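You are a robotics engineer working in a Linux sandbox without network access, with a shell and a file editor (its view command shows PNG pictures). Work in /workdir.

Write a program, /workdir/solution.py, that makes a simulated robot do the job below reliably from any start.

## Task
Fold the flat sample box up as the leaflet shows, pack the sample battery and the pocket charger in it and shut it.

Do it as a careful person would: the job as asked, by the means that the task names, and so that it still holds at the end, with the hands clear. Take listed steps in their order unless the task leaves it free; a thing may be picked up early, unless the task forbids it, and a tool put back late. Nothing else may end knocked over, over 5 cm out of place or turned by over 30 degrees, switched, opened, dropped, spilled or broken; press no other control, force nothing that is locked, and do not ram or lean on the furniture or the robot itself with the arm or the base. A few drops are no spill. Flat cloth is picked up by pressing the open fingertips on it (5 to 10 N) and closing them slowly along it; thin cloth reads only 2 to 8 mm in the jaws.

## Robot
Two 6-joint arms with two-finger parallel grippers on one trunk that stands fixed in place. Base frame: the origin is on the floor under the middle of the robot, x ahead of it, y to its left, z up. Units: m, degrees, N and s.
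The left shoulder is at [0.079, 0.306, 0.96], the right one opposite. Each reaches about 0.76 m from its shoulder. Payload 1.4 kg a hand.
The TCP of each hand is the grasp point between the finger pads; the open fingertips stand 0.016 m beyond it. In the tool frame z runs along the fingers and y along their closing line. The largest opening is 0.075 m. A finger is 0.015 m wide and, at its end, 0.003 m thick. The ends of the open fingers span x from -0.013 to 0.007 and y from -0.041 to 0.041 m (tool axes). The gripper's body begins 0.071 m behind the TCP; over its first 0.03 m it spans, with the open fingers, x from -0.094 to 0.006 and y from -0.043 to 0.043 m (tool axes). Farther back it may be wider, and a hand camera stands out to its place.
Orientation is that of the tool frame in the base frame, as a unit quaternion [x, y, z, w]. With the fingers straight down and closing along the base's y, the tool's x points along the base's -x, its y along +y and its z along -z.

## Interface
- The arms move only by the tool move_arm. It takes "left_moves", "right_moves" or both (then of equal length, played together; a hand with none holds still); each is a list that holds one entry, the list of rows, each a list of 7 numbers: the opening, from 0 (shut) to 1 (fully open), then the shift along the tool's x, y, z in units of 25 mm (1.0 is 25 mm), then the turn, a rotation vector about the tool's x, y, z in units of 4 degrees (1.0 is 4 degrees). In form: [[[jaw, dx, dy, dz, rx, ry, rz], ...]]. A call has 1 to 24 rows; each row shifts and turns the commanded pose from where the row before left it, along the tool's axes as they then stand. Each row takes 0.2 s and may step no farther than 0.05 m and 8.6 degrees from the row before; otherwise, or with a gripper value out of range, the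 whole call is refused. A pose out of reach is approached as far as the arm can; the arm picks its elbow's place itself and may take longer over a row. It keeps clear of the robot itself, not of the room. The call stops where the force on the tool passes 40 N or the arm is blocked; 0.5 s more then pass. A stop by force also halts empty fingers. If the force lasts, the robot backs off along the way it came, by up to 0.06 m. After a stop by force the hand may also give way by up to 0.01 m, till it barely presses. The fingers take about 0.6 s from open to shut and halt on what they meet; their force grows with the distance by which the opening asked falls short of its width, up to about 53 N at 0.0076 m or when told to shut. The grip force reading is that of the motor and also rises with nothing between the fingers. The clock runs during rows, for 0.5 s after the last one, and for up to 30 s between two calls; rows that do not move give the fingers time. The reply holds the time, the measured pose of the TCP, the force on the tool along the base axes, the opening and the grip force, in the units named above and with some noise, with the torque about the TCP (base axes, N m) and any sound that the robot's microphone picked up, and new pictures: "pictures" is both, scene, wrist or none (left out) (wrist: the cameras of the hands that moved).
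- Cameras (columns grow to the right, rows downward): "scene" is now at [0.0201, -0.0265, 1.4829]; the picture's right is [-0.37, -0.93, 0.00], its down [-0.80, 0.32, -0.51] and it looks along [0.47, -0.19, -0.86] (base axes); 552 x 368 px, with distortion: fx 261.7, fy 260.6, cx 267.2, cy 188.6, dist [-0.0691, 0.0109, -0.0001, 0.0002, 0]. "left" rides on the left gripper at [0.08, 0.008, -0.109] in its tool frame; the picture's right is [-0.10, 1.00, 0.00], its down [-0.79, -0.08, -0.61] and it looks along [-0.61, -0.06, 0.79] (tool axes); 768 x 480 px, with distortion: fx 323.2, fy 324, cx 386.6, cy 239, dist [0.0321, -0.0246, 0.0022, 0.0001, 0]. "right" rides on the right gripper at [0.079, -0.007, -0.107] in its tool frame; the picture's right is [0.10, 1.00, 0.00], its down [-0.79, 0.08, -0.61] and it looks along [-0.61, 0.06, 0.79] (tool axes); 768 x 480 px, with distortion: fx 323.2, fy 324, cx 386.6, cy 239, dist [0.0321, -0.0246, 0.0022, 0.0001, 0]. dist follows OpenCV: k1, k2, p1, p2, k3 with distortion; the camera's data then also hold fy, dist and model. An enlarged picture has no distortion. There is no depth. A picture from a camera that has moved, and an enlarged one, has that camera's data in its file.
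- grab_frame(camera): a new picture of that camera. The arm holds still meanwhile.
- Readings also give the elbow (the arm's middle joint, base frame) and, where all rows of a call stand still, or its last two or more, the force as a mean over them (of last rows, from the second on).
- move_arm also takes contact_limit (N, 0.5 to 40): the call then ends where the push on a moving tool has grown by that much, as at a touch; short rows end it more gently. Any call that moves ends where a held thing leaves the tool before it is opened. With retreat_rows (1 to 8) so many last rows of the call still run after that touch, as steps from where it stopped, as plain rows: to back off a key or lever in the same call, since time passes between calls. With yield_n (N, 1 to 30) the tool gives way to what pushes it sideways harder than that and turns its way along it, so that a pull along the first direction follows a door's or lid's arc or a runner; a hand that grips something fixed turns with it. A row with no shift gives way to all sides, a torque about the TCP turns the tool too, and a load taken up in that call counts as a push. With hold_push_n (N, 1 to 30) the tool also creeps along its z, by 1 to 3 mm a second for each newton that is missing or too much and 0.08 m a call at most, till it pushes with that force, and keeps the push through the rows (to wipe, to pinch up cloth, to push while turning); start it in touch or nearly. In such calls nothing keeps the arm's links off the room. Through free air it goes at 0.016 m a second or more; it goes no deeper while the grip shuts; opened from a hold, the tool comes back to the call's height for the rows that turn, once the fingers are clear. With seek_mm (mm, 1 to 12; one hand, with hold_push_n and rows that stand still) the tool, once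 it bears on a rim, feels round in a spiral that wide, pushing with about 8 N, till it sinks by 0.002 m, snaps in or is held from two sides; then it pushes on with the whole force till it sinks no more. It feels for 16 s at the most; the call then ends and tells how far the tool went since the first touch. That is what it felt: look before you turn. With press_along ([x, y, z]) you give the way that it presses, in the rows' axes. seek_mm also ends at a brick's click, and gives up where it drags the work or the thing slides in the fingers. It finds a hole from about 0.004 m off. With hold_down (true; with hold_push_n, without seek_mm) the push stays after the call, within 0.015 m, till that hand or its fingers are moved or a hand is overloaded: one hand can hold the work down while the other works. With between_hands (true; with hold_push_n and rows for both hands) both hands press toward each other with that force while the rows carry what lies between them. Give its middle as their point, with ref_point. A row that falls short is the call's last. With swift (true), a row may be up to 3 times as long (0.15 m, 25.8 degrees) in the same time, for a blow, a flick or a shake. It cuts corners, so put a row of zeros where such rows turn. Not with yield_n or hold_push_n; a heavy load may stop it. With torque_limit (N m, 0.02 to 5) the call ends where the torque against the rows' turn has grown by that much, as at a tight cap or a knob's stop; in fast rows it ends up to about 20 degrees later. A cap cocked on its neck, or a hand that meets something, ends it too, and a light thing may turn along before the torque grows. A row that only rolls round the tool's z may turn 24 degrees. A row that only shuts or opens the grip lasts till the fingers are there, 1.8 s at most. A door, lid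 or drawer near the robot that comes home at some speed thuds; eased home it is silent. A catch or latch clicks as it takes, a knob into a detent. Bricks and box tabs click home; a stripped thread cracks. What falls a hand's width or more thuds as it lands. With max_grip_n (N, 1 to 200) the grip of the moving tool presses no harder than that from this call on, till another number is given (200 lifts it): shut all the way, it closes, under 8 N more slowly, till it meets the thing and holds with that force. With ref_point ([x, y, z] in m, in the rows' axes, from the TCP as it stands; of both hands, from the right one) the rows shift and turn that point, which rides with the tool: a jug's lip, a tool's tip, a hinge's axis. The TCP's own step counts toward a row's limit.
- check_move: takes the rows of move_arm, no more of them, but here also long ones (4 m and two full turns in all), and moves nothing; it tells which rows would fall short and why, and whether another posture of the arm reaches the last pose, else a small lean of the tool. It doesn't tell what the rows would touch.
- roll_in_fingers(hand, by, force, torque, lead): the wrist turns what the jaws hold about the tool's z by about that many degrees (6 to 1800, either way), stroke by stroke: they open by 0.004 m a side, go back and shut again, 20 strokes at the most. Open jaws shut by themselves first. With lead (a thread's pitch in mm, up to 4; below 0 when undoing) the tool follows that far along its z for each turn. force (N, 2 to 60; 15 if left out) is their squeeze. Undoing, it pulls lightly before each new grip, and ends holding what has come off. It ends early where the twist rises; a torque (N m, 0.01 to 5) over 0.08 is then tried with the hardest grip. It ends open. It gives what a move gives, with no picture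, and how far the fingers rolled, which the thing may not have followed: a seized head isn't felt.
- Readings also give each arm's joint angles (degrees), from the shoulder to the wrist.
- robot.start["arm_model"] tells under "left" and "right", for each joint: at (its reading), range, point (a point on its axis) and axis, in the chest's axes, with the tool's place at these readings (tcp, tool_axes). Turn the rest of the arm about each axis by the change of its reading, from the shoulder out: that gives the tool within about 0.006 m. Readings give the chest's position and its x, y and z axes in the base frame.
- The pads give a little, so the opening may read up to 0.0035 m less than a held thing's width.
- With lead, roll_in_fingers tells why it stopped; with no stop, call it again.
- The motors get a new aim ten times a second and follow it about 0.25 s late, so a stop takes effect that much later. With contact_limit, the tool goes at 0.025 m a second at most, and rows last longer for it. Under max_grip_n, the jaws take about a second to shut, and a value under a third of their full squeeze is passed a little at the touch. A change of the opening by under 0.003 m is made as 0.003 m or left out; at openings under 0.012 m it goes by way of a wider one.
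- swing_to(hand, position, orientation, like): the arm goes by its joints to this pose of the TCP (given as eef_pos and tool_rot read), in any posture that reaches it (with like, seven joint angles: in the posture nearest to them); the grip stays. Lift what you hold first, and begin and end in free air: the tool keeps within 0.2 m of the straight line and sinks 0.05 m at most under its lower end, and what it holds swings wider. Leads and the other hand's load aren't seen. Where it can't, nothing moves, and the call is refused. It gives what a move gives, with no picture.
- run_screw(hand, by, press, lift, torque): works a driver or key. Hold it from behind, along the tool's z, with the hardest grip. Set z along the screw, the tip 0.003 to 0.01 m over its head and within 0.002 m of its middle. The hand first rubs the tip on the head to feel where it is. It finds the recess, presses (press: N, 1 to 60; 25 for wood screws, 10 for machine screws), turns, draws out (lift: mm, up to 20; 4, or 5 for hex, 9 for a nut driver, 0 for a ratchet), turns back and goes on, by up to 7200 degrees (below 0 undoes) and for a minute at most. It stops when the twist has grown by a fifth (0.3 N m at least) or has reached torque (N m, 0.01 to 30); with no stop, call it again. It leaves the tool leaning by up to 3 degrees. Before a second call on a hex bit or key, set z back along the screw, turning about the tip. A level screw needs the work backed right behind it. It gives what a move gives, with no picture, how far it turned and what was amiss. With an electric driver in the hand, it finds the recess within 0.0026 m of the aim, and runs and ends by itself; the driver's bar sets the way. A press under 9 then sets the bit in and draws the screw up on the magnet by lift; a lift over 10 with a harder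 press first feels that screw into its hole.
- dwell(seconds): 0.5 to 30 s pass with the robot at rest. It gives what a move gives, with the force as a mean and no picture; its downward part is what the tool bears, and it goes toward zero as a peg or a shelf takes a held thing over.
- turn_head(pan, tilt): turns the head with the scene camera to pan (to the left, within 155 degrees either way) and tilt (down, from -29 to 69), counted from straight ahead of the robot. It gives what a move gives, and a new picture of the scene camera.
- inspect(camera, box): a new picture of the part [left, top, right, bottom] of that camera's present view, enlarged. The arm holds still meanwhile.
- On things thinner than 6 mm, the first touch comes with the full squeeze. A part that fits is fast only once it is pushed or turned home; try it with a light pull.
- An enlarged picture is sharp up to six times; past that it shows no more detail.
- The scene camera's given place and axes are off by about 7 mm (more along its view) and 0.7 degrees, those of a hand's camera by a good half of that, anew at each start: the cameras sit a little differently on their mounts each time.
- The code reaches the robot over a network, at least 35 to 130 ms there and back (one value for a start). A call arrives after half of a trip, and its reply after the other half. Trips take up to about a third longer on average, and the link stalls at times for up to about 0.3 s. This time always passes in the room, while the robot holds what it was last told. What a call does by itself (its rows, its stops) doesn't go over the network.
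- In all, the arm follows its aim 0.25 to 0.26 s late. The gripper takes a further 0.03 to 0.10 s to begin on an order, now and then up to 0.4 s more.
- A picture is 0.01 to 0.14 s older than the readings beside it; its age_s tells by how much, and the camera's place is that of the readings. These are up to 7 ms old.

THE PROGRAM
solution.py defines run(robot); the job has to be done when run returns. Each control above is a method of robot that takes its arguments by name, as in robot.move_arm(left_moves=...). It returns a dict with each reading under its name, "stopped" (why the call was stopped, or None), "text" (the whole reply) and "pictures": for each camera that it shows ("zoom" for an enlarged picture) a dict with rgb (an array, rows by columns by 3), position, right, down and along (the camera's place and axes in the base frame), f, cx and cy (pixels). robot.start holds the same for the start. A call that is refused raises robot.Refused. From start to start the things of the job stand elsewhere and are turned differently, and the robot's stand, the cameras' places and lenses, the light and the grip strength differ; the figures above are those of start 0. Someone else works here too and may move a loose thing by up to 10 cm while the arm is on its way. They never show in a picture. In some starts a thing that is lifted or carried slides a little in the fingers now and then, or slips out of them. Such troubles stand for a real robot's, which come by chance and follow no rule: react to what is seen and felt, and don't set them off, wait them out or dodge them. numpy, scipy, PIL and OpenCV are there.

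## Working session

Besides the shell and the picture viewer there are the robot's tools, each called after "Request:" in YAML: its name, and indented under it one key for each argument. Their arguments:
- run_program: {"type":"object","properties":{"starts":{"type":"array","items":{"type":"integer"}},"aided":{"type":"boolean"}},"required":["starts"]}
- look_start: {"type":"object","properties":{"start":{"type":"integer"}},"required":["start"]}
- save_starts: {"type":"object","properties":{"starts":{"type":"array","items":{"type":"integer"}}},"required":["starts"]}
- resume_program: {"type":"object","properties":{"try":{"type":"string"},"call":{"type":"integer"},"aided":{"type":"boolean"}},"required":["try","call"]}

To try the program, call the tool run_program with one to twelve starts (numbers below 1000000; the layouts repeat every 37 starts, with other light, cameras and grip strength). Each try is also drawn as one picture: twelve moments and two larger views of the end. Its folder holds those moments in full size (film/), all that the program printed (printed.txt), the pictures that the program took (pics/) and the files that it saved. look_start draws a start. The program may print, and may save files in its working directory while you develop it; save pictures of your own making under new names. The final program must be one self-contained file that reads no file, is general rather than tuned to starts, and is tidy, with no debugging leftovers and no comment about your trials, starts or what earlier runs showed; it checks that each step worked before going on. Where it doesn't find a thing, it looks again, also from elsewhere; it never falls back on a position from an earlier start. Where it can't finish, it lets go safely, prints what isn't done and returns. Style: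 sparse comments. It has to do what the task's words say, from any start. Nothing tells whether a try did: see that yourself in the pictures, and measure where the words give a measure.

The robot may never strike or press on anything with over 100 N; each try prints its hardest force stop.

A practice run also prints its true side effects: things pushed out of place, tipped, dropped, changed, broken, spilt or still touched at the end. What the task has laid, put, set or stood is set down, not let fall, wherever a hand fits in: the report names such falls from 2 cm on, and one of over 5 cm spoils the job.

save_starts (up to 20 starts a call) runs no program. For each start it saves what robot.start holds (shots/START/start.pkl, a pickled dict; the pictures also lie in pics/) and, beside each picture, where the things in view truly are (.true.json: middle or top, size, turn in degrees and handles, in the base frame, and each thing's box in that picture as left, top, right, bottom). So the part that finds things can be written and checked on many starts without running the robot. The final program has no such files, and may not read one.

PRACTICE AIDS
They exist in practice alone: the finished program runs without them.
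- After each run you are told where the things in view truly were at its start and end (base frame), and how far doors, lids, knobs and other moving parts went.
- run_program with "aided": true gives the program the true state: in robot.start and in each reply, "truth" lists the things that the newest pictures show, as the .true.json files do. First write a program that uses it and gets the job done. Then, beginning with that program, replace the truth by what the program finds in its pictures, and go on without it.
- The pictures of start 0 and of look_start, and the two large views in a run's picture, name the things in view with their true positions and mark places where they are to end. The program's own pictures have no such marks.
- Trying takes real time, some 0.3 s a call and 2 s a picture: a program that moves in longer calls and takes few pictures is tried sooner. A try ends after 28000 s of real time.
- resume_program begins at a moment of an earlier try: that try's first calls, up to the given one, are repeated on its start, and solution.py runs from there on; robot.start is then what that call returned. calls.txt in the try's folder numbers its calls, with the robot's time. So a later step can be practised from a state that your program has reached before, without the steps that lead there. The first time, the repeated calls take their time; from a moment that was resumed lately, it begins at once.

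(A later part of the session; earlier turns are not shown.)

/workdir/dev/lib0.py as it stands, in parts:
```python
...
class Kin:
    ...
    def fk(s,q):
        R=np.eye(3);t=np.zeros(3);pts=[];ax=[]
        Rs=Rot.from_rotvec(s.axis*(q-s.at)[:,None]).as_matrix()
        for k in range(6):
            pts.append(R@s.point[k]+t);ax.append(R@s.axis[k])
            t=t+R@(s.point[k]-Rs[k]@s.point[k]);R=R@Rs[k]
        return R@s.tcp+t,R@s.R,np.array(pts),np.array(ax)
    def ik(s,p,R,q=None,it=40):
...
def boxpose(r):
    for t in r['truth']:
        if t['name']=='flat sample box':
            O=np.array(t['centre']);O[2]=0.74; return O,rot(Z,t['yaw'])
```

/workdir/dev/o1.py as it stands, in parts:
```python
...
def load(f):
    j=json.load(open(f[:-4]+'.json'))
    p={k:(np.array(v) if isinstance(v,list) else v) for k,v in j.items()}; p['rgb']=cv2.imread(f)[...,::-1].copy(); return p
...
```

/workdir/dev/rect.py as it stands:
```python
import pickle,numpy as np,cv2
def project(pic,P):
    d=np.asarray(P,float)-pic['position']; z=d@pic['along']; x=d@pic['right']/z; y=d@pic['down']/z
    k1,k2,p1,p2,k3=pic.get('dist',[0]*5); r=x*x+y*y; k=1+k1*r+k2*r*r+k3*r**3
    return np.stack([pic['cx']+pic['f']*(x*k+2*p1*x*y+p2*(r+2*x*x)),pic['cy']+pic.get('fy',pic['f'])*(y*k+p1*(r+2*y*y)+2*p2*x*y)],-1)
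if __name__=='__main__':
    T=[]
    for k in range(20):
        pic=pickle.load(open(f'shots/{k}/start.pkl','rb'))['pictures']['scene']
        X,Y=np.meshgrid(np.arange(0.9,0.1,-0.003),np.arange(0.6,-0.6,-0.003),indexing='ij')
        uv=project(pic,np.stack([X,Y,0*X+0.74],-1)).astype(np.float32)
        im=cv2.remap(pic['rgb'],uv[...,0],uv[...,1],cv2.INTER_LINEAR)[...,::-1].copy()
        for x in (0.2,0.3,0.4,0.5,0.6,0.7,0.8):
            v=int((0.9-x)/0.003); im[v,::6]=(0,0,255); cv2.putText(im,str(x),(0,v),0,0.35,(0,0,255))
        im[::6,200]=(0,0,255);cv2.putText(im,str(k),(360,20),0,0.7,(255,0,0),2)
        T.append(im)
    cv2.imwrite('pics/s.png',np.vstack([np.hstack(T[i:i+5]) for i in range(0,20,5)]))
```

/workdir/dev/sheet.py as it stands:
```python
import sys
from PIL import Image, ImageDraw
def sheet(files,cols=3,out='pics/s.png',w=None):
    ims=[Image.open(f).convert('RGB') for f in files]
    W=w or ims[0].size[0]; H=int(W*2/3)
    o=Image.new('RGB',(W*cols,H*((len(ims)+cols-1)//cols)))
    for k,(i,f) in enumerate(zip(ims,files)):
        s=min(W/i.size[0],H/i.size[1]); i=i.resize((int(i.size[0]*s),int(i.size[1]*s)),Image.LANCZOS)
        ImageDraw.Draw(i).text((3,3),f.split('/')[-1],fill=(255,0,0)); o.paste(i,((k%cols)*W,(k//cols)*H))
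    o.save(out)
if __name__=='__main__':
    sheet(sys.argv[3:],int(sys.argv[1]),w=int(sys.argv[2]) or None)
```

View /workdir/runs/015_start17/film.png

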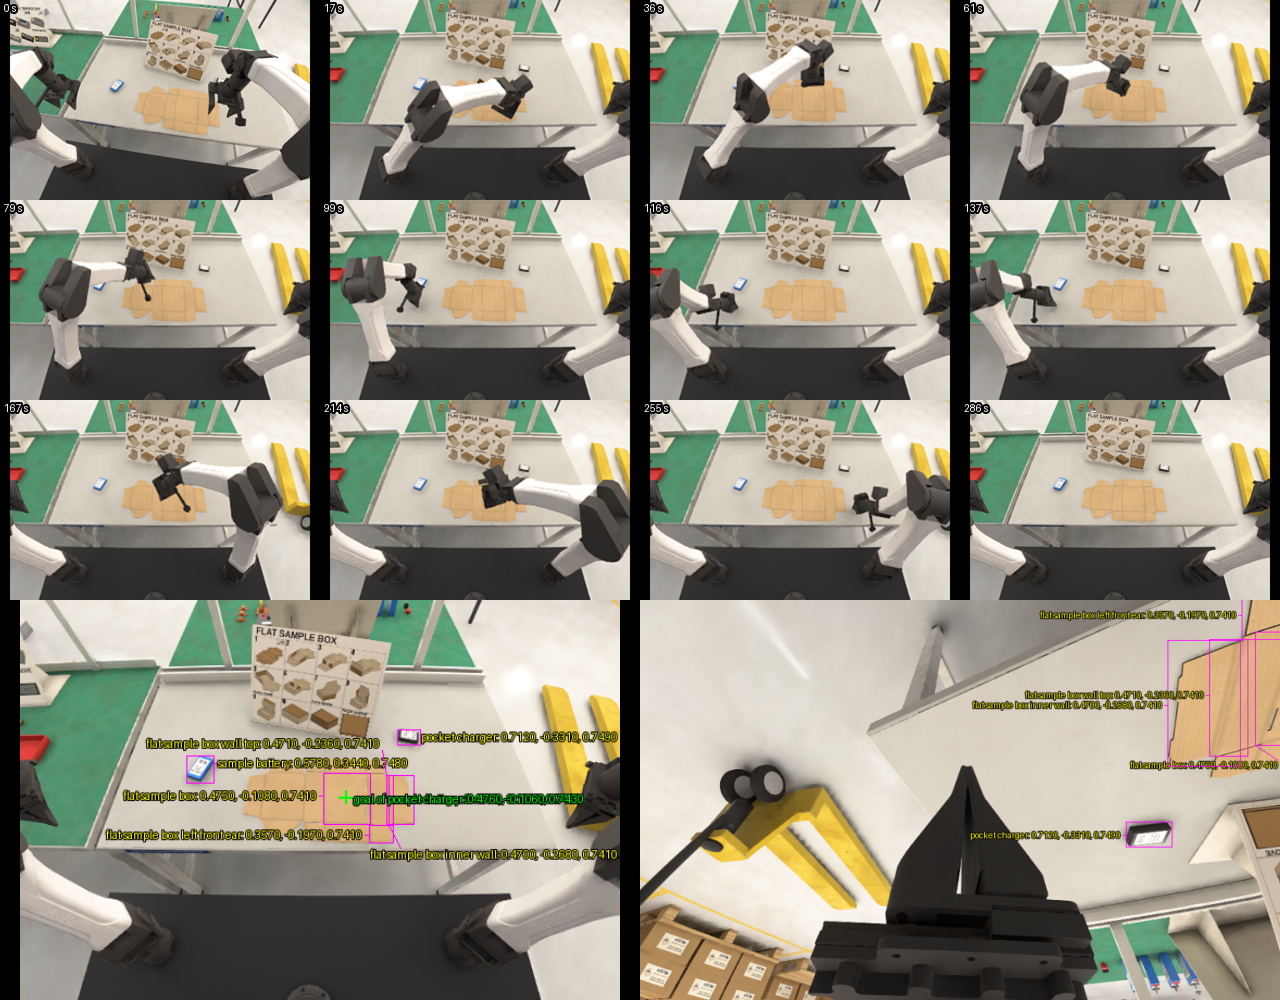

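View /workdir/start0/pics/000_scene.png

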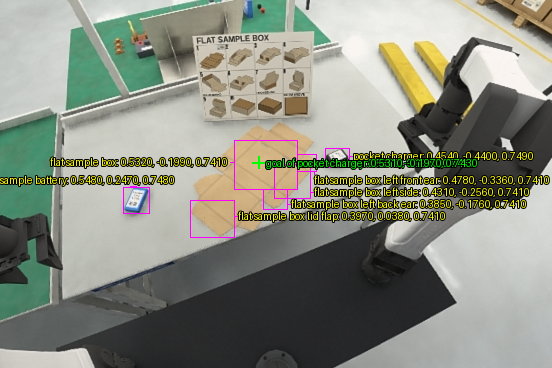

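```bash
cd /workdir && cat > dev/an3.py <<'E'
import sys,pickle;sys.path.insert(0,'dev')
from lib0 import *
start,log=pickle.load(open('runs/015_start17/cal.pkl','rb'))
for i,l in enumerate(log):
    if l[0]=='scene': continue
    _,h,(p,R),r=l
    a=np.array(r[h+'_eef_pos']);S=Rot.from_quat(r[h+'_tool_rot']).as_matrix()
    print(i,l[0],h[0],p,np.round((a-p)*1e3,1),np.round(np.degrees(Rot.from_matrix(S@R.T).as_rotvec()),1),r[h+'_contact_force'],r[h+'_torque'],'STOP' if r['stopped'] else '')
E
python3 dev/an3.py
```

```text
1 view l [0.459  0.0846 0.8203] [2.2 1.2 2.5] [0.1 0.2 0.4] [-2.8, 0.7, 2.7] [0.15, 0.09, 0.1] 
2 view l [ 0.5095 -0.0842  0.8605] [-0.9  0.2  2.1] [ 0.1  0.1 -0.2] [-8.2, 10.4, -1.4] [-0.03, 0.02, -0.11] 
3 view l [0.4185 0.0313 0.8388] [-1.9 -1.7 -2. ] [0.3 0.1 0.3] [10.0, -7.8, -0.5] [0.09, 0.08, -0.08] 
4 view l [ 0.3927 -0.1235  0.887 ] [1.1 0.7 2.4] [-0.3  0.2  0.2] [5.1, -10.3, 1.3] [0.08, 0.05, 0.12] 
5 view l [ 0.355  -0.0455  0.853 ] [ 1.   0.3 -2.3] [ 0.3  0.3 -0.1] [-1.4, 1.7, -1.3] [-0.04, -0.06, 0.05] 
6 view l [ 0.4713 -0.1214  0.8956] [-1.2  0.9  0.6] [0.6 0.4 0.4] [-10.8, 11.0, -3.0] [-0.01, -0.05, 0.08] 
7 view l [0.388  0.0427 0.8806] [-1.5  0.6 -2.8] [0.6 0.5 0.2] [0.9, -1.6, -0.6] [0.01, -0.02, 0.02] 
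8 view l [ 0.3938 -0.1697  0.8925] [ 2.2 -0.6  3.7] [-0.1 -0.5  0.1] [-0.4, 1.4, 1.2] [0.14, 0.05, -0.02] 
9 view l [ 0.4056 -0.1942  0.8706] [ 2.3 -0.9  3.4] [-0.3 -0.2  0.2] [4.8, -4.6, 0.0] [0.11, 0.0, -0.05] 
10 view l [ 0.4002 -0.011   0.894 ] [-0.5 -1.9 -1.1] [-0.   0.4  0.2] [-6.3, 5.6, -2.4] [-0.11, -0.02, 0.06] 
11 view l [ 0.4653 -0.043   0.9214] [0. 0. 0.] [0. 0. 0.] [-4.9, 6.7, 0.2] [-0.09, -0.05, -0.1] 
12 view l [0.5102 0.0603 0.8734] [-1.1 -1.6 -3.1] [ 0.3  0.3 -0.1] [0.5, -0.8, 2.5] [0.11, 0.1, -0.07] 
13 view l [ 0.3737 -0.0071  0.8431] [0.7 1.5 2.5] [-0.1 -0.3  0.3] [0.5, -0.3, 3.8] [0.12, 0.05, 0.04] 
14 view l [ 0.5211 -0.0153  0.8923] [-3.6 -1.5  1.2] [ 0.  -0.2 -0.6] [-11.2, 5.5, -1.8] [-0.06, -0.07, -0.12] 
15 view l [ 0.4872 -0.1618  0.8425] [1.8 1.7 6.3] [-0.5 -0.2  0.1] [7.0, -8.3, 0.2] [0.09, 0.07, 0.12] 
16 view l [0.4659 0.0482 0.8833] [ 1.2 -0.5 -0.2] [ 0.1 -0.2 -0.4] [10.3, -6.7, 0.2] [0.08, 0.05, 0.08] 
17 view l [ 0.3727 -0.1424  0.8356] [-2.2 -1.6 -1.1] [-0.   0.2 -0.3] [-5.0, 9.2, -0.3] [-0.1, -0.01, 0.05] 
18 view l [0.4532 0.0353 0.836 ] [-0.8 -0.9 -3.6] [ 0.5  0.3 -0.3] [-4.0, 0.9, -0.5] [0.09, -0.02, 0.05] 
19 view l [0.4782 0.0057 0.8622] [1.7 0.7 4.5] [-0.5 -0.2 -0. ] [6.1, -6.0, 0.5] [0.1, 0.04, 0.09] 
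20 view l [0.387  0.0942 0.8849] [-1.  -0.2 -1.2] [ 0.3  0.3 -0.2] [5.5, -4.4, -0.6] [0.06, 0.12, 0.08] 
21 view l [ 0.4223 -0.0475  0.7996] [1.8 1.3 5.5] [-0.2 -0.4  0.2] [0.3, -0.6, -0.6] [-0.01, -0.03, 0.08] 
22 view l [ 0.5512 -0.1173  0.893 ] [3.3 2.3 3.1] [-0.4 -0.4  0.6] [-5.2, 3.5, 2.1] [0.09, 0.07, 0.1] 
23 view l [0.4231 0.0259 0.8069] [-3.1 -1.4 -2.3] [ 0.1  0.4 -0.6] [5.1, -4.6, -0.7] [0.1, 0.02, -0.02] 
24 view l [ 0.3728 -0.1323  0.8615] [ 0.8 -0.9  4.7] [-0.6  0.3  0.1] [0.5, -0.1, 2.1] [0.05, 0.14, -0.03] 
25 view l [0.5171 0.0156 0.8666] [-0.3 -3.2  2.9] [ 0.  -0.5 -0.2] [-4.9, 2.4, -0.4] [-0.06, -0.03, -0.01] 
26 view l [0.3707 0.091  0.862 ] [ 0.6 -0.  -1.4] [0.2 0.4 0.3] [6.6, -2.7, 1.0] [0.16, 0.16, 0.05] 
27 press l [0.417  0.3305 0.746 ] [ 0.9 -1.8 10.2] [-0.2 -0.2 -0.3] [-2.1, -0.7, 5.8] [-0.02, -0.11, 0.0] 
28 press l [0.417  0.3305 0.736 ] [ 0.9 -1.6 19.8] [-0.2 -0.1 -0.3] [-3.5, 0.1, 10.9] [-0.04, -0.09, 0.0] 
29 press l [0.417  0.3305 0.726 ] [ 0.9 -1.7 29.4] [-0.2 -0.1 -0.2] [-4.5, -0.6, 15.4] [-0.1, -0.09, 0.0] 
30 press l [0.432  0.3305 0.726 ] [-12.9  -1.9  29.6] [-0.4  2.9 -0.3] [-4.6, -0.4, 15.0] [-0.08, -0.12, -0.04] 
31 press l [0.402  0.3305 0.726 ] [14.9 -1.6 29.4] [ 0.  -2.5 -0.2] [0.9, -0.7, 17.4] [-0.01, -0.04, 0.0] 
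32 press l [0.417  0.3305 0.726 ] [ 0.8 -1.5 29.4] [-0.2  0.  -0.2] [-3.3, -0.8, 14.9] [-0.05, 0.0, 0.0] 
33 press l [0.417  0.3455 0.726 ] [  0.7 -14.4  29. ] [-2.3  0.5  0. ] [-2.2, -2.8, 15.3] [-0.01, 0.01, 0.04] 
34 press l [0.417  0.3155 0.726 ] [ 1.6 10.1 29.8] [1.8 0.6 0.1] [0.9, 2.8, 14.4] [-0.12, 0.14, 0.03] 
35 press l [0.417  0.3305 0.726 ] [ 1.1 -1.7 29.7] [0.5 0.6 0.1] [0.0, -0.7, 14.7] [0.06, 0.12, 0.05] 
36 press l [0.417  0.3305 0.716 ] [ 1.1 -1.8 39.2] [0.5 0.6 0.1] [-1.5, -0.7, 20.0] [-0.02, -0.01, 0.03] 
37 press l [0.417  0.3305 0.736 ] [ 1.1 -1.6 20.1] [0.3 0.7 0.1] [0.9, -1.2, 8.7] [0.01, 0.08, 0.1] 
38 press l [0.417  0.3305 0.746 ] [ 1.1 -1.5 10.3] [0.4 0.4 0.1] [2.9, -0.6, 4.9] [0.02, 0.14, 0.07] 
39 press l [0.4091 0.334  0.7414] [ 2.5 -1.1  9.1] [-0.3 -0.5  0. ] [-4.7, 0.5, 10.3] [0.04, 0.03, 0.01] 
40 press l [0.4091 0.334  0.7314] [ 2.9 -1.3 18.2] [-1.3 -0.7  0.2] [-11.2, 2.4, 22.2] [0.02, 0.03, -0.09] 
41 press l [0.4105 0.3319 0.7504] [0. 0. 0.] [0. 0. 0.] [-1.2, 0.5, 0.6] [0.07, 0.1, 0.03] STOP
42 press l [0.4078 0.3309 0.7509] [0. 0. 0.] [0. 0. 0.] [1.0, 1.2, -0.1] [-0.05, 0.12, 0.0] STOP
43 press l [0.3941 0.334  0.7214] [13.6 -1.7 25.2] [-2.3 -4.1  0.4] [-17.2, 1.7, 32.6] [-0.19, -0.03, 0.01] 
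44 press l [0.407  0.3298 0.7496] [0. 0. 0.] [0. 0. 0.] [-0.7, 0.7, 1.8] [-0.04, 0.12, 0.01] STOP
45 press l [0.4045 0.3293 0.7498] [0. 0. 0.] [0. 0. 0.] [0.7, 0.5, 2.2] [-0.18, 0.05, 0.0] STOP
46 press l [0.401  0.327  0.7504] [0. 0. 0.] [0. 0. 0.] [-0.6, 0.3, 0.7] [-0.06, 0.03, 0.02] STOP
47 press l [0.3985 0.326  0.7504] [0. 0. 0.] [0. 0. 0.] [-1.6, 0.6, 3.5] [-0.17, 0.14, 0.01] STOP
48 press l [0.3938 0.3238 0.7503] [0. 0. 0.] [0. 0. 0.] [-0.7, 1.4, 2.1] [-0.13, 0.04, 0.01] STOP
49 press l [0.392  0.3233 0.7506] [0. 0. 0.] [0. 0. 0.] [-0.1, 0.3, 0.3] [-0.12, 0.01, -0.01] STOP
50 press l [0.4091 0.334  0.7414] [-15.2  -7.3   8.4] [-3.7  2.6  0.9] [-16.2, 2.9, 24.7] [-0.23, -0.21, -0.01] 
51 press l [0.4131 0.3368 0.7431] [6.7 5.  7.7] [ 1.8 -1.3 -0.4] [-1.1, 0.0, 5.7] [0.04, 0.01, -0.02] 
52 press l [0.4131 0.3368 0.7331] [ 6.6  4.  17.1] [ 1.1 -1.3 -0.3] [-3.5, 0.5, 9.3] [0.05, 0.01, -0.08] 
53 press l [0.4131 0.3368 0.7231] [ 6.6  4.3 26.1] [-0.7 -1.4  0.6] [-7.4, 2.7, 15.3] [-0.05, -0.09, -0.07] 
54 press l [0.4281 0.3368 0.7231] [-7.1  4.3 26. ] [-1.5  1.9  1.5] [-8.2, 4.3, 17.2] [-0.13, -0.04, -0.09] 
55 press l [0.3981 0.3368 0.7231] [20.7  4.6 25.3] [-1.  -3.7  1.2] [-0.4, 5.0, 16.3] [-0.05, 0.1, -0.04] 
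56 press l [0.4131 0.3368 0.7231] [ 6.5  4.4 25.5] [-1.6 -1.4  1.4] [-5.8, 3.7, 15.6] [-0.15, -0.12, -0.07] 
57 press l [0.4131 0.3518 0.7231] [ 6.  -8.5 24.9] [-3.2 -1.   1.1] [-8.7, -3.0, 16.2] [-0.03, -0.02, 0.05] 
58 press l [0.4131 0.3218 0.7231] [ 7.1 17.5 26.5] [ 0.9 -1.2  2.3] [-5.3, 9.0, 19.0] [-0.08, -0.12, -0.07] 
59 press l [0.4131 0.3368 0.7231] [ 6.7  4.  26. ] [-0.6 -1.2  1.7] [-5.2, 2.6, 15.6] [-0.03, 0.09, 0.03] 
60 press l [0.4131 0.3368 0.7131] [ 6.7  4.5 34.9] [-1.8 -1.1  2.2] [-10.0, 4.1, 22.2] [0.01, -0.1, -0.02] 
61 press l [0.4131 0.3368 0.7331] [ 6.8  4.  16.4] [-0.7 -1.   1.8] [-0.6, 5.1, 9.4] [-0.19, 0.09, 0.03] 
62 press l [0.4131 0.3368 0.7431] [7.1 3.8 7.2] [-0.2 -1.   1.2] [1.6, 3.9, 4.4] [-0.05, 0.1, 0.04] 
63 view r [ 0.3597 -0.1524  0.88  ] [-2.2  2.2  3.2] [-0.   0.   0.3] [2.5, -0.3, 1.6] [-0.01, 0.11, 0.09] 
64 view r [ 0.3596 -0.1592  0.8257] [-1.8  3.3  2. ] [-0.2  0.1  0.4] [0.3, -0.9, 3.5] [-0.07, 0.1, 0.09] 
65 view r [ 0.3793 -0.1061  0.8153] [-2.   1.   1.8] [ 0.2  0.3 -0.1] [4.3, 1.9, 0.0] [0.01, 0.19, -0.04] 
66 view r [ 0.444  -0.0052  0.8232] [-0.5  1.3 -0.6] [ 0.2  0.5 -0.3] [-9.4, -10.3, 0.6] [0.13, -0.02, -0.11] 
67 view r [ 0.5355 -0.0257  0.8171] [-0.8  3.6  4. ] [0.2 0.1 0.5] [5.3, 4.2, 0.8] [-0.19, 0.11, 0.02] 
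68 view r [ 0.4783 -0.0337  0.8049] [-0.9  2.2  2. ] [-0.  -0.2  0.1] [8.6, 3.0, -1.7] [-0.14, 0.04, 0.05] 
69 view r [ 0.4058 -0.0493  0.8649] [-3.1  1.5 -1.6] [-0.2  0.7  0.1] [-3.0, -4.3, -1.4] [0.13, 0.0, -0.05] 
70 view r [ 0.5415 -0.0708  0.896 ] [-3.   3.6  0. ] [0.1 0.2 0.8] [-12.4, -8.4, -3.3] [0.08, 0.01, 0.14] 
71 view r [ 0.4809 -0.1447  0.8452] [-2.9  1.9 -1.6] [-0.2  0.3  0. ] [-2.7, 1.1, 0.6] [-0.09, -0.03, -0.03] 
72 view r [ 0.3582 -0.1983  0.823 ] [-0.9  1.7 -0.4] [0.4 0.6 0.2] [4.1, -0.5, -4.5] [0.04, 0.05, 0.07] 
73 view r [ 0.4288 -0.1936  0.8764] [-2.1  1.2  0.2] [0.1 0.3 0.2] [-8.5, -3.3, -2.1] [-0.03, -0.15, 0.09] 
74 view r [ 0.4049 -0.0352  0.8937] [-1.2  1.2  2.3] [0.  0.5 0.1] [-1.1, -0.3, 0.5] [0.03, 0.0, 0.09] 
75 view r [ 0.504  -0.1752  0.894 ] [-2.7  5.   0.9] [ 0.   0.1 -0. ] [13.2, 2.8, 1.3] [0.05, 0.12, 0.09] 
76 view r [ 0.3898 -0.1424  0.8574] [ 0.6  0.5 -0.6] [-0.3  0.4  0. ] [7.9, 0.6, -0.6] [-0.08, 0.11, 0.11] 
77 view r [0.4014 0.0159 0.8336] [-2.5 -0.6  0.1] [-0.2  0.3 -0.5] [2.7, 1.5, -0.1] [-0.12, 0.12, -0.09] 
78 view r [ 0.5196 -0.2061  0.8892] [-3.   2.1  0.7] [-0.2 -0.1  0.1] [5.5, -0.5, 1.5] [-0.05, 0.11, -0.06] 
79 view r [ 0.3837 -0.0818  0.8524] [-1.2  0.4 -1.3] [0.  0.3 0.2] [8.0, 3.6, -0.2] [-0.01, 0.14, 0.14] 
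80 view r [ 0.3942 -0.101   0.8657] [-2.8  3.6  2.7] [0.5 0.2 0.4] [1.1, 1.1, 1.3] [-0.01, 0.08, 0.07] 
81 view r [0.4929 0.0306 0.8409] [-1.5  2.9  1.8] [-0.1  0.2  0.3] [10.1, 3.9, -0.5] [-0.03, 0.18, -0.07] 
82 view r [ 0.5071 -0.0714  0.83  ] [-3.1  2.7 -3.5] [0.  0.7 0.8] [3.9, 2.3, -2.3] [-0.03, 0.1, 0.07] 
83 view r [ 0.4787 -0.1268  0.8826] [-1.4  0.7  0.4] [ 0.1  0.4 -0. ] [-6.8, -4.2, -1.2] [0.13, -0.05, 0.03] 
84 view r [ 0.4294 -0.1082  0.9105] [-1.6 -0.5 -1.9] [ 0.2  0.7 -0.2] [6.9, 4.4, -0.2] [0.04, 0.18, -0.04] 
85 view r [ 0.4904 -0.0831  0.8502] [-1.4  2.   1.8] [0.2 0.  0.3] [-5.8, 0.3, -0.9] [-0.1, -0.1, 0.06] 
86 view r [ 0.4024 -0.0933  0.8633] [ 0.1  0.2 -3.5] [0.2 0.7 0.2] [7.1, 3.6, -0.4] [-0.14, 0.1, 0.09] 
87 view r [0.4463 0.0198 0.8704] [-0.9  0.2  1.5] [-0.   0.2 -0.5] [4.0, 2.1, 0.1] [-0.01, 0.19, -0.04] 
88 view r [ 0.3748 -0.099   0.8183] [-1.3  2.3  1.4] [0.3 0.5 0. ] [-0.8, 1.1, 4.2] [-0.05, 0.19, -0.06] 
89 press r [ 0.417  -0.3305  0.746 ] [-1.7  1.1 10. ] [0.3 0.3 0.2] [0.0, 0.3, 6.9] [-0.03, -0.15, 0.06] 
90 press r [ 0.417  -0.3305  0.736 ] [-1.7  1.4 19.8] [0.3 0.3 0.2] [-1.1, 0.8, 11.9] [0.05, -0.05, 0.0] 
91 press r [ 0.417  -0.3305  0.726 ] [-1.6  1.2 29.5] [0.2 0.5 0.2] [-4.8, -0.3, 16.5] [0.02, -0.1, 0.0] 
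92 press r [ 0.432  -0.3305  0.726 ] [-15.    1.6  29.9] [0.4 3.4 0.2] [-5.4, 0.1, 17.4] [0.04, -0.17, 0.01] 
93 press r [ 0.402  -0.3305  0.726 ] [11.9  1.1 29.3] [ 0.1 -2.1  0.2] [1.0, 0.5, 16.8] [0.02, -0.02, 0.02] 
94 press r [ 0.417  -0.3305  0.726 ] [-1.3  1.2 29.6] [0.2 0.6 0.2] [-4.2, 0.8, 16.9] [0.05, -0.16, 0.05] 
95 press r [ 0.417  -0.3155  0.726 ] [ -1.1 -11.   29.8] [-1.9  0.5  0.3] [-2.1, -3.4, 16.1] [0.13, 0.06, 0.02] 
96 press r [ 0.417  -0.3455  0.726 ] [-1.7 14.  29.5] [ 2.2  0.9 -0.1] [-2.1, 4.7, 15.6] [-0.08, -0.07, -0.03] 
97 press r [ 0.417  -0.3305  0.726 ] [-1.4  2.  29.6] [ 1.   0.9 -0.1] [-0.1, -0.4, 15.8] [0.15, 0.07, -0.01] 
98 press r [ 0.417  -0.3305  0.716 ] [-1.4  2.1 39.4] [ 0.7  1.  -0.1] [-2.2, 0.8, 21.6] [0.13, -0.09, 0.0] 
99 press r [ 0.417  -0.3305  0.736 ] [-1.3  1.9 19.8] [ 0.6  1.  -0.1] [0.7, 0.5, 11.9] [0.06, 0.05, -0.02] 
100 press r [ 0.417  -0.3305  0.746 ] [-1.5  1.6 10.1] [ 0.6  0.6 -0.2] [4.1, -0.6, 5.4] [0.05, 0.13, -0.03] 
101 press r [ 0.4091 -0.334   0.7414] [-1.4  0.9  6.4] [-0.1  0.2  0.1] [-5.0, -0.1, 11.9] [-0.03, -0.05, 0.06] 
102 press r [ 0.4091 -0.334   0.7314] [-1.4  1.1 15.7] [ 0.6 -0.3 -0.3] [-11.0, -2.6, 23.7] [-0.02, -0.07, 0.13] 
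103 press r [ 0.4045 -0.3319  0.7477] [0. 0. 0.] [0. 0. 0.] [-0.9, -1.2, 3.3] [0.01, 0.11, -0.04] STOP
104 press r [ 0.403  -0.3313  0.7486] [0. 0. 0.] [0. 0. 0.] [1.0, -1.5, 1.7] [0.13, 0.11, 0.02] STOP
105 press r [ 0.3941 -0.334   0.7214] [ 9.3  1.4 23.4] [ 1.9 -2.8 -0.6] [-18.4, -1.6, 33.1] [0.02, -0.16, -0.01] 
106 press r [ 0.4022 -0.3307  0.7472] [0. 0. 0.] [0. 0. 0.] [1.3, 0.2, 2.6] [-0.01, 0.13, 0.01] STOP
107 press r [ 0.401  -0.3302  0.7479] [0. 0. 0.] [0. 0. 0.] [-0.5, -0.6, 0.6] [0.0, 0.01, -0.01] STOP
108 press r [ 0.3991 -0.3302  0.7474] [0. 0. 0.] [0. 0. 0.] [-2.9, -0.4, 5.4] [0.1, 0.05, -0.01] STOP
109 press r [ 0.3957 -0.3271  0.7485] [0. 0. 0.] [0. 0. 0.] [-0.8, -1.3, 1.3] [0.11, 0.05, 0.01] STOP
110 press r [ 0.393  -0.3271  0.7482] [0. 0. 0.] [0. 0. 0.] [-0.1, -1.2, 0.7] [0.11, 0.1, 0.0] STOP
111 press r [ 0.3888 -0.3244  0.7485] [0. 0. 0.] [0. 0. 0.] [-0.6, -0.7, 0.6] [0.17, 0.07, 0.01] STOP
112 press r [ 0.4091 -0.334   0.7414] [-17.7   6.2   6.2] [ 3.8  2.8 -0.9] [-18.1, -3.6, 25.0] [0.05, -0.33, 0.04] 
113 press r [ 0.4131 -0.3368  0.7431] [ 6.7 -3.4  9.2] [-1.9 -1.3  0.3] [-2.1, -0.7, 6.3] [-0.14, -0.14, 0.09] 
114 press r [ 0.4131 -0.3368  0.7331] [ 6.7 -3.2 18.6] [-0.6 -1.5 -0.2] [-5.0, -2.0, 12.3] [-0.01, -0.12, 0.08] 
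115 press r [ 0.4131 -0.3368  0.7231] [ 6.8 -3.8 27.9] [ 0.7 -1.4 -0.8] [-7.7, -2.4, 18.1] [-0.08, -0.21, 0.1] 
116 press r [ 0.4281 -0.3368  0.7231] [-6.9 -4.3 28.2] [ 1.6  2.  -1.8] [-8.6, -5.4, 18.1] [0.07, -0.13, 0.11] 
117 press r [ 0.3981 -0.3368  0.7231] [20.7 -4.2 27.3] [ 1.3 -3.4 -1.6] [-1.2, -3.7, 16.1] [-0.03, -0.07, 0.03] 
118 press r [ 0.4131 -0.3368  0.7231] [ 6.6 -4.5 27.5] [ 1.7 -1.4 -1.6] [-8.4, -4.5, 16.7] [0.08, -0.26, 0.08] 
119 press r [ 0.4131 -0.3218  0.7231] [  7.1 -17.4  28.2] [-0.6 -0.9 -2.2] [-5.3, -9.7, 19.7] [0.04, -0.15, 0.1] 
120 press r [ 0.4131 -0.3518  0.7231] [ 6.9  9.1 27.3] [ 3.9 -0.6 -1.4] [-4.5, -0.4, 14.5] [0.02, 0.01, -0.03] 
121 press r [ 0.4131 -0.3368  0.7231] [ 6.7 -4.6 27.7] [ 2.5 -0.7 -1.8] [-3.5, -6.1, 15.4] [0.19, -0.01, 0.04] 
122 press r [ 0.4131 -0.3368  0.7131] [ 6.7 -4.7 37.3] [ 2.5 -0.7 -1.8] [-7.0, -6.4, 22.5] [0.05, -0.09, 0.13] 
123 press r [ 0.4131 -0.3368  0.7331] [ 6.7 -4.3 18.2] [ 1.9 -0.8 -1.6] [1.1, -5.5, 9.7] [0.2, 0.04, 0.0] 
124 press r [ 0.4131 -0.3368  0.7431] [ 7.  -3.6  9. ] [ 0.7 -0.6 -1.1] [2.5, -4.1, 4.9] [0.18, 0.1, -0.07] 
```

```bash
cd /workdir && cat > dev/an4.py <<'E'
import sys,pickle;sys.path.insert(0,'dev')
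from lib0 import *
start,log=pickle.load(open('runs/015_start17/cal.pkl','rb'))
for h in ('left','right'):
    k=Kin(start,h); T=[];D=[];kind=[];fe=[]
    for i,l in enumerate(log):
        if l[0]=='scene' or l[1]!=h: continue
        _,h,(p,R),r=l
        if r['stopped']: continue
        a=np.array(r[h+'_eef_pos']);S=Rot.from_quat(r[h+'_tool_rot']).as_matrix()
        q0=np.radians(np.array(r[h+'_joint angles'])[Kin.IDX])
        fe.append(k.fk(q0)[0]-a)
        q,_=k.ik(a,S,q0); qc,_=k.ik(p,R,q0)
        _,_,pts,ax=k.fk(q); J=np.r_[np.cross(ax,a-pts).T,ax.T]
        T.append(J.T@np.r_[r[h+'_contact_force'],r[h+'_torque']]); D.append(q-qc); kind.append(l[0]=='press')
    T=np.array(T);D=np.array(D);kind=np.array(kind)
    print(h,'fk err',np.abs(fe).max(0))
    for j in range(6):
        A=np.c_[D[:,j],np.ones(len(D))]; c=np.linalg.lstsq(A,T[:,j],rcond=None)[0]
        print(j,'kp,bias',c,'res',np.std(T[:,j]-A@c),'free tau range',T[~kind,j].min().round(2),T[~kind,j].max().round(2),'free dq',np.degrees(D[~kind,j]).min().round(2),np.degrees(D[~kind,j]).max().round(2))
print(start['arm_model']['right'])
E
python3 dev/an4.py
```

```text
left fk err [0.0007 0.0005 0.0007]
0 kp,bias [74.5306 -0.1364] res 0.5070518421839358 free tau range -1.41 1.16 free dq -0.31 0.43
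1 kp,bias [70.2244 -0.1747] res 0.9414421260878569 free tau range -1.53 2.64 free dq -1.05 0.88
2 kp,bias [39.9727 -0.2127] res 1.7448678183013802 free tau range -3.58 3.96 free dq -2.05 0.94
3 kp,bias [14.8443 -0.0374] res 1.317378260813128 free tau range -2.98 3.7 free dq -0.53 1.85
4 kp,bias [14.0156 -0.0422] res 0.2233410724181162 free tau range -0.42 0.46 free dq -0.43 0.39
5 kp,bias [9.6511 0.0179] res 0.17040604541202498 free tau range -0.5 0.6 free dq -0.39 0.6
right fk err [0.0008 0.0006 0.0006]
0 kp,bias [68.4179 -0.4334] res 0.5740711488234539 free tau range -1.76 1.46 free dq -0.2 0.74
1 kp,bias [76.6169 -0.0909] res 0.8550847225539875 free tau range -1.35 2.61 free dq -0.89 0.7
2 kp,bias [56.1596 -0.4163] res 1.5703242913596909 free tau range -3.32 4.2 free dq -0.96 1.32
3 kp,bias [15.9844 -0.3032] res 1.1654854276571163 free tau range -3.16 3.69 free dq -0.67 1.32
4 kp,bias [12.6664  0.0505] res 0.23779014933693732 free tau range -0.36 0.71 free dq -0.61 0.49
5 kp,bias [ 8.3635 -0.0364] res 0.17272430111110978 free tau range -0.53 0.7 free dq -0.31 0.7
{'at': [16.32, 13.78, 0.0, 90.21, 76.47, 89.61, 16.31], 'range': [[-148.0, 173.0], [-88.0, 118.0], [0.0, 0.0], [2.0, 175.0], [-88.0, 88.0], [2.0, 178.0], [-118.0, 118.0]], 'point': [[0.06, -0.3, -0.0409], [0.0792, -0.2944, 0.0], [0.0792, -0.2944, 0.0], [0.1395, -0.2767, 0.2564], [0.3816, -0.2058, 0.2554], [0.419, -0.1949, 0.1811], [0.3807, -0.2058, 0.1461]], 'axis': [[0.0, 0.0, 1.0], [-0.2811, 0.9597, 0.0], [0.0, 0.0, 0.0], [-0.2811, 0.9597, 0.0], [-0.2811, 0.9597, 0.0], [-0.9597, -0.2811, 0.0079], [-0.0095, 0.0044, -0.9999]], 'slides': [False, False, False, False, False, False, False], 'tcp': [0.3355, -0.2053, 0.0155], 'tool_axes': [[-1.0, -0.0002, 0.0095], [-0.0001, 1.0, 0.0044], [-0.0095, 0.0044, -0.9999]]}
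```

```bash
cd /workdir && ls runs/015_start17/pics | head -20; python3 dev/sheet.py 3 600 $(ls runs/015_start17/pics/*.png | sed -n '5,13p')
```

```text
000_left.json
000_left.png
000_right.json
000_right.png
000_scene.json
000_scene.png
002_scene.json
002_scene.png
003_zoom.json
003_zoom.png
004_left.json
004_left.png
005_left.json
005_left.png
007_left.json
007_left.png
008_left.json
008_left.png
010_left.json
010_left.png
```

View /workdir/pics/s.png

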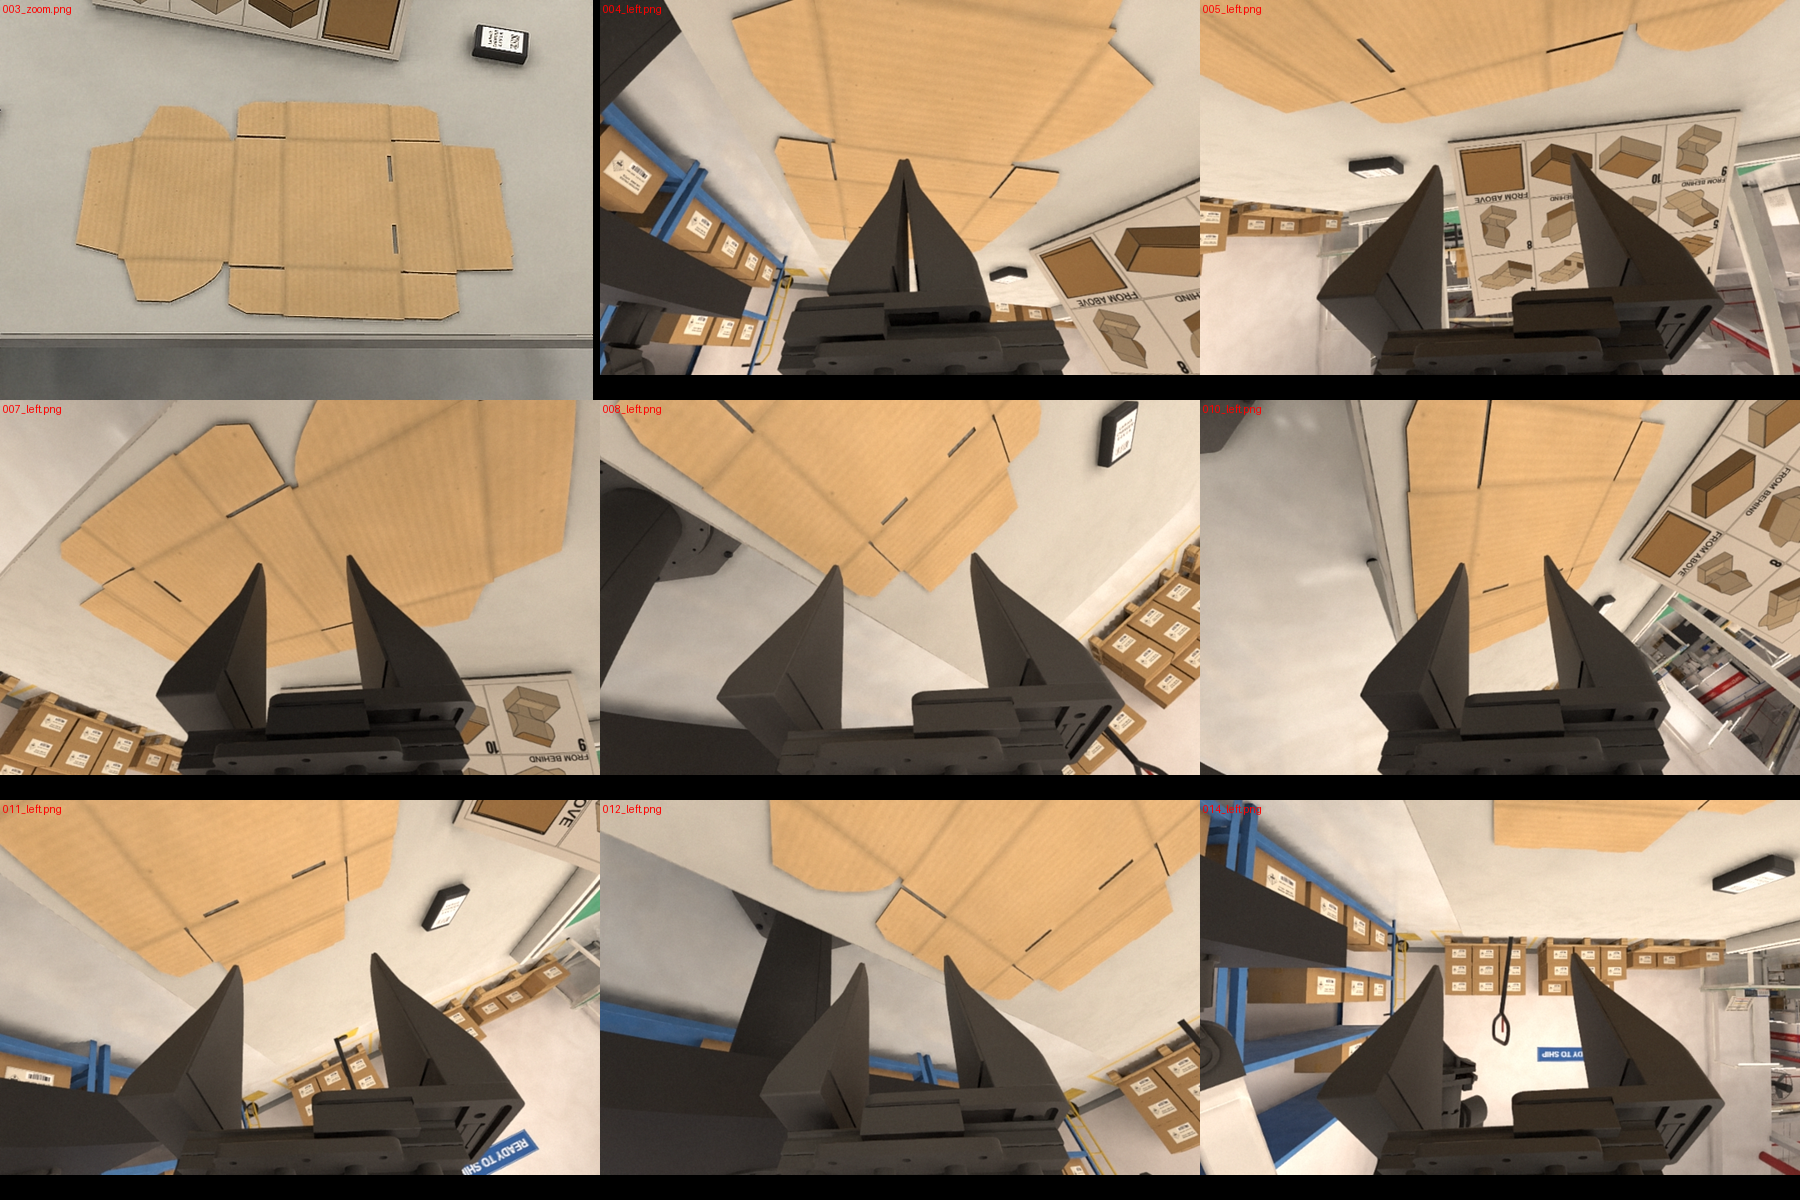

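```bash
cd /workdir && cat > dev/vis0.py <<'E'
import sys,pickle;sys.path.insert(0,'dev')
from lib0 import *
from rect import project
import cv2
from scipy.ndimage import map_coordinates
HALF=[(0,-.1892),(.032,-.1892),(.034,-.1924),(.062,-.1924),(.064,-.1892),(.0812,-.1892),(.0837,-.1316),(.088,-.1265),(.090,-.124),(.133,-.124),(.1428,-.104),(.1428,-.0643),(.1445,-.0643),(.1445,.0643),(.1428,.0643),(.1428,.104),(.133,.124),(.090,.124),(.0863,.1256),(.0824,.132),(.0915,.1335),(.103,.142),(.1155,.158),(.131,.185),(.131,.222),(.0824,.241),(.0824,.2487),(.0768,.2487),(.0654,.2978),(0,.2978)]
OUT=np.array(HALF+[(-x,y) for x,y in HALF[-2:0:-1]])
def samples(poly,step=0.004,trim=0.003):
    P=[];N=[]
    for a,b in zip(poly,np.roll(poly,-1,0)):
        L=np.linalg.norm(b-a)
        if L<0.009: continue
        t=(b-a)/L
        for u in np.linspace(trim,L-trim,max(2,int(L/step))): P.append(a+t*u);N.append([t[1],-t[0]])
    return np.array(P),np.array(N)
P2,N2=samples(OUT)
P3=np.c_[P2,0*P2[:,0]+0.003];N3=np.c_[N2,0*N2[:,0]]
def moved(pic,x):
    R=Rot.from_rotvec(x[3:]).as_matrix(); q=dict(pic)
    q['position']=np.array(pic['position'])+x[:3]
    for k in ('right','down','along'): q[k]=R@pic[k]
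    return q
def fitcam(pic,O,B,draw=None):
    im=pic['rgb'].astype(np.float32); c=cv2.GaussianBlur(im[...,0]-im[...,2],(0,0),0.7); g=im.mean(2)
    W=O+P3@B.T; Nw=N3@B.T; H,Wd=c.shape
    for reach in (45,30,20,12,8,5,4,3,3):
        d=W-pic['position']; z=d@pic['along']
        uv=project(pic,W); n=project(pic,W+0.001*Nw)-uv; t=project(pic,W+0.001*np.cross(Z,Nw))-uv
        t/=np.linalg.norm(t,axis=1)[:,None]; m=np.c_[t[:,1],-t[:,0]]; m*=np.sign((m*n).sum(1))[:,None]
        ok=(z>0.03)&(np.hypot(d@pic['right'],d@pic['down'])<1.5*z)&(uv[:,0]>4)&(uv[:,0]<Wd-5)&(uv[:,1]>4)&(uv[:,1]<H-5)
        s=np.arange(-reach-2,reach+2.01,0.5); Q=uv[ok,None]+m[ok,None]*s[:,None]
        pr=map_coordinates(c,[Q[...,1],Q[...,0]],order=1,mode='nearest'); gr=map_coordinates(g,[Q[...,1],Q[...,0]],order=1,mode='nearest')
        e=pr[:,:-4]-pr[:,4:]; k=np.clip(np.argmax(e*(1-0.3*np.abs(s[2:-2])/reach),1),1,e.shape[1]-2); i=np.arange(len(k))
        a,b,cc=e[i,k-1],e[i,k],e[i,k+1]; off=s[2:-2][k]+0.25*np.clip((a-cc)/np.minimum(a-2*b+cc,-1e-6),-2,2)
        far=map_coordinates(g,(uv[ok]+m[ok]*(off+7)[:,None]).T[::-1],order=1,mode='nearest')
        good=(b>18)&(far>90)
        facing=(Nw[ok]*d[ok]).sum(1)<0
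        J=np.stack([((project(moved(pic,np.eye(6)[j]*1e-4),W[ok])-uv[ok])*m[ok]).sum(1)/1e-4 for j in range(6)],1)
        x=np.zeros(6)
        for _ in range(6):
            r=off-J@x; w=good*np.where(facing,0.3,1)/(1+(r/(reach/4))**2)**2
            A=J.T@(J*w[:,None])+np.diag([1,1,1,.04,.04,.04])*(reach*40)**2
            x=np.linalg.solve(A,J.T@(w*off))
        pic=moved(pic,x)
    inl=good&(np.abs(r)<1.5)
    if draw:
        o=pic['rgb'][...,::-1].copy()
        for p,k in zip(project(pic,W[ok]),inl): cv2.circle(o,(int(round(p[0])),int(round(p[1]))),1,(0,200,0) if k else (0,0,255),-1)
        cv2.imwrite(draw,o)
    A=J.T@(J*w[:,None])
    return pic,inl.sum(),good.sum(),np.std(r[inl]),A
if __name__=='__main__':
    start,log=pickle.load(open('runs/015_start17/cal.pkl','rb'))
    t=[t for t in log[0][1]['truth'] if t['name']=='flat sample box'][0]; print(t)
    O,B=boxpose(log[0][1]); out=[]
    for i,l in enumerate(log):
        if l[0]=='press': continue
        pic=l[-1]['pictures']['zoom' if l[0]=='scene' else l[1]]
        pic={k:(np.array(v) if isinstance(v,(list,tuple)) else v) for k,v in pic.items()}
        q,n,g,s,A=fitcam(pic,O,B,f'pics/c{i:02d}.png')
        R0=np.c_[pic['right'],pic['down'],pic['along']];R1=np.c_[q['right'],q['down'],q['along']]
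        sd=np.sqrt(np.diag(np.linalg.inv(A+1e-6*np.eye(6))))
        print(i,l[1] if i else '',n,g,round(s,2),np.round((q['position']-pic['position'])*1e3,1),np.round(np.degrees(Rot.from_matrix(R1@R0.T).as_rotvec()),1),'sd mm',np.round(sd[:3].max()*1e3,1))
        out.append((i,l,q['position'],R1,n,g,A))
    pickle.dump(out,open('dev/cal_fit.pkl','wb'))
E
python3 dev/vis0.py; python3 dev/sheet.py 3 600 pics/c00.png pics/c01.png pics/c03.png pics/c05.png pics/c63.png pics/c66.png
```

```text
{'name': 'flat sample box', 'centre': [0.475, -0.108, 0.741], 'size': [0.173, 0.133, 0.003], 'yaw': -2.0, 'tilt': 0, 'foot_top_z': [0.74, 0.743]}
0  357 357 0.4 [5.5 6.7 3.6] [-0.5  0.6 -0.2] sd mm 2.2
1 left 202 225 0.37 [-3.8  3.3 -8.6] [-3.   0.3  0.2] sd mm 0.5
2 left 144 144 0.3 [ 0.8  6.8 -2.9] [-2.3  1.4 -1.6] sd mm 1.2
3 left 239 241 0.32 [-1.4  3.1 -6.2] [-2.9  1.1 -0.3] sd mm 0.4
4 left 137 142 0.19 [ -1.1   4.4 -16.4] [-2.3  1.9 -0.4] sd mm 1.6
5 left 154 154 0.26 [ 0.9  3.  -8.7] [-1.9  2.4 -0.9] sd mm 1.5
6 left 136 136 0.19 [ -2.    2.1 -11.5] [-2.3  1.2 -1. ] sd mm 1.5
7 left 166 166 0.31 [ -2.7   2.9 -10.6] [-3.1  1.  -0.3] sd mm 1.0
8 left 78 78 0.16 [ 2.3  4.6 -5.2] [-1.9  0.9 -2.1] sd mm 3.6
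9 left 107 107 0.16 [ 1.4  7.7 -1.2] [-1.7  1.  -2.6] sd mm 4.1
10 left 186 186 0.31 [ -2.5   2.  -11.5] [-3.2  1.3  0.2] sd mm 0.9
11 left 164 164 0.38 [  0.2   5.2 -12.3] [-2.8  1.5 -0.5] sd mm 1.3
12 left 116 116 0.31 [-1.5  5.9  2.7] [-2.   0.2 -1.9] sd mm 3.2
13 left 199 199 0.23 [-1.9  1.7 -3.6] [-2.3  0.5 -1.3] sd mm 0.7
14 left 136 136 0.29 [-1.7  9.3  1.8] [-2.8  0.7 -2. ] sd mm 2.0
15 left 121 121 0.21 [ 1.2  5.5 -4.2] [-2.   1.6 -2.1] sd mm 2.4
16 left 216 216 0.25 [ 0.1  3.7 -3.9] [-2.7  0.6 -1.4] sd mm 0.9
17 left 134 134 0.19 [ 1.1  4.9 -7.5] [-2.1  2.1 -0.6] sd mm 2.2
18 left 166 166 0.21 [-0.7  5.1 -2.2] [-2.8  0.  -0.8] sd mm 0.6
19 left 181 181 0.35 [ -0.4   4.3 -10.9] [-2.8  1.4 -0.5] sd mm 1.0
20 left 274 274 0.27 [-1.4  2.5 -1.2] [-2.4  0.1 -1.8] sd mm 0.4
21 left 162 162 0.22 [-1.6  7.1  0.6] [-1.4  0.  -1.9] sd mm 1.1
22 left 106 106 0.16 [-1.2  2.6 -7.4] [-2.2  0.4 -1.3] sd mm 3.2
23 left 216 220 0.31 [-1.5  2.7 -6.2] [-2.7  0.7 -1. ] sd mm 0.3
24 left 146 146 0.2 [ 2.9  4.4 -4.3] [-1.7  1.7 -2.3] sd mm 2.0
25 left 120 120 0.33 [-0.3  8.3  2.1] [-2.2  0.3 -2. ] sd mm 2.2
26 left 242 242 0.29 [-1.3  2.6 -6.2] [-2.7  0.4 -0.5] sd mm 0.6
63 right 235 235 0.33 [-8.  -2.7  7.2] [ 2.3 -2.2 -0.3] sd mm 0.6
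64 right 186 186 0.28 [-10.3  -4.4   7.8] [ 2.  -2.3  0.2] sd mm 0.8
65 right 178 178 0.35 [-5.8 -0.8  3.6] [ 2.7 -1.2 -0.6] sd mm 0.7
66 right 157 157 0.38 [-8.2 -1.9 -1.3] [ 3.2 -1.5 -1.3] sd mm 1.3
67 right 130 133 0.4 [-5.   0.8  1.2] [ 2.5 -1.2  0.6] sd mm 1.2
68 right 128 128 0.23 [-6.1 -6.1  1.7] [ 1.9 -2.2  1. ] sd mm 2.9
69 right 181 192 0.38 [-6.4 -0.6  0.4] [ 2.7 -1.7 -0.2] sd mm 0.8
70 right 156 156 0.31 [-8.2 -1.7  6. ] [ 2.5 -1.5  0.2] sd mm 1.0
71 right 214 214 0.33 [-2.5 -1.5  2.1] [ 1.7 -2.5 -0.1] sd mm 0.7
72 right 198 213 0.24 [-9.7  0.2  7.4] [ 2.3 -1.6  0.6] sd mm 1.1
73 right 167 169 0.48 [-7.6 -0.8  0.7] [ 2.6 -3.1  0.2] sd mm 1.3
74 right 236 236 0.27 [-7.8 -1.   8. ] [ 2.6 -1.7  0.3] sd mm 0.6
75 right 202 214 0.39 [-5.6 -3.  -0.7] [ 2.1 -2.1 -0.4] sd mm 1.0
76 right 232 242 0.33 [-5.2 -1.9  1.3] [ 1.9 -1.7  0. ] sd mm 0.9
77 right 129 130 0.42 [-6.6 -1.1  4.6] [ 2.4 -1.6 -0.7] sd mm 2.2
78 right 199 202 0.25 [-1.  -3.2 -1.7] [ 1.5 -3.   0.4] sd mm 1.6
79 right 201 201 0.44 [-5.4 -2.5  2. ] [ 2.5 -1.6 -0.1] sd mm 0.8
80 right 193 193 0.3 [-7.3  1.8  9.8] [ 2.4 -1.8 -0.2] sd mm 1.1
81 right 113 113 0.23 [-8.7 -6.2 -0.9] [ 2.3 -2.   0.1] sd mm 2.5
82 right 89 89 0.24 [-18.8  -6.2   9.8] [ 2.  -2.4  1.5] sd mm 6.0
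83 right 193 198 0.36 [-7.9  0.8  4.5] [ 2.2 -1.8 -0.6] sd mm 1.1
84 right 194 194 0.27 [-8.2  0.5  4. ] [ 2.5 -0.8 -0.2] sd mm 1.2
85 right 181 184 0.39 [-5.7 -0.   0.7] [ 2.1 -2.1  0.1] sd mm 0.9
86 right 225 227 0.59 [-7.3 -0.5  1.5] [ 2.4 -1.2 -0. ] sd mm 0.7
87 right 112 121 0.33 [-10.7  -2.    4.9] [ 2.6 -1.7 -0.6] sd mm 2.2
88 right 160 160 0.27 [-9.1  1.5  7.2] [ 2.3 -1.4  0.1] sd mm 1.1
```

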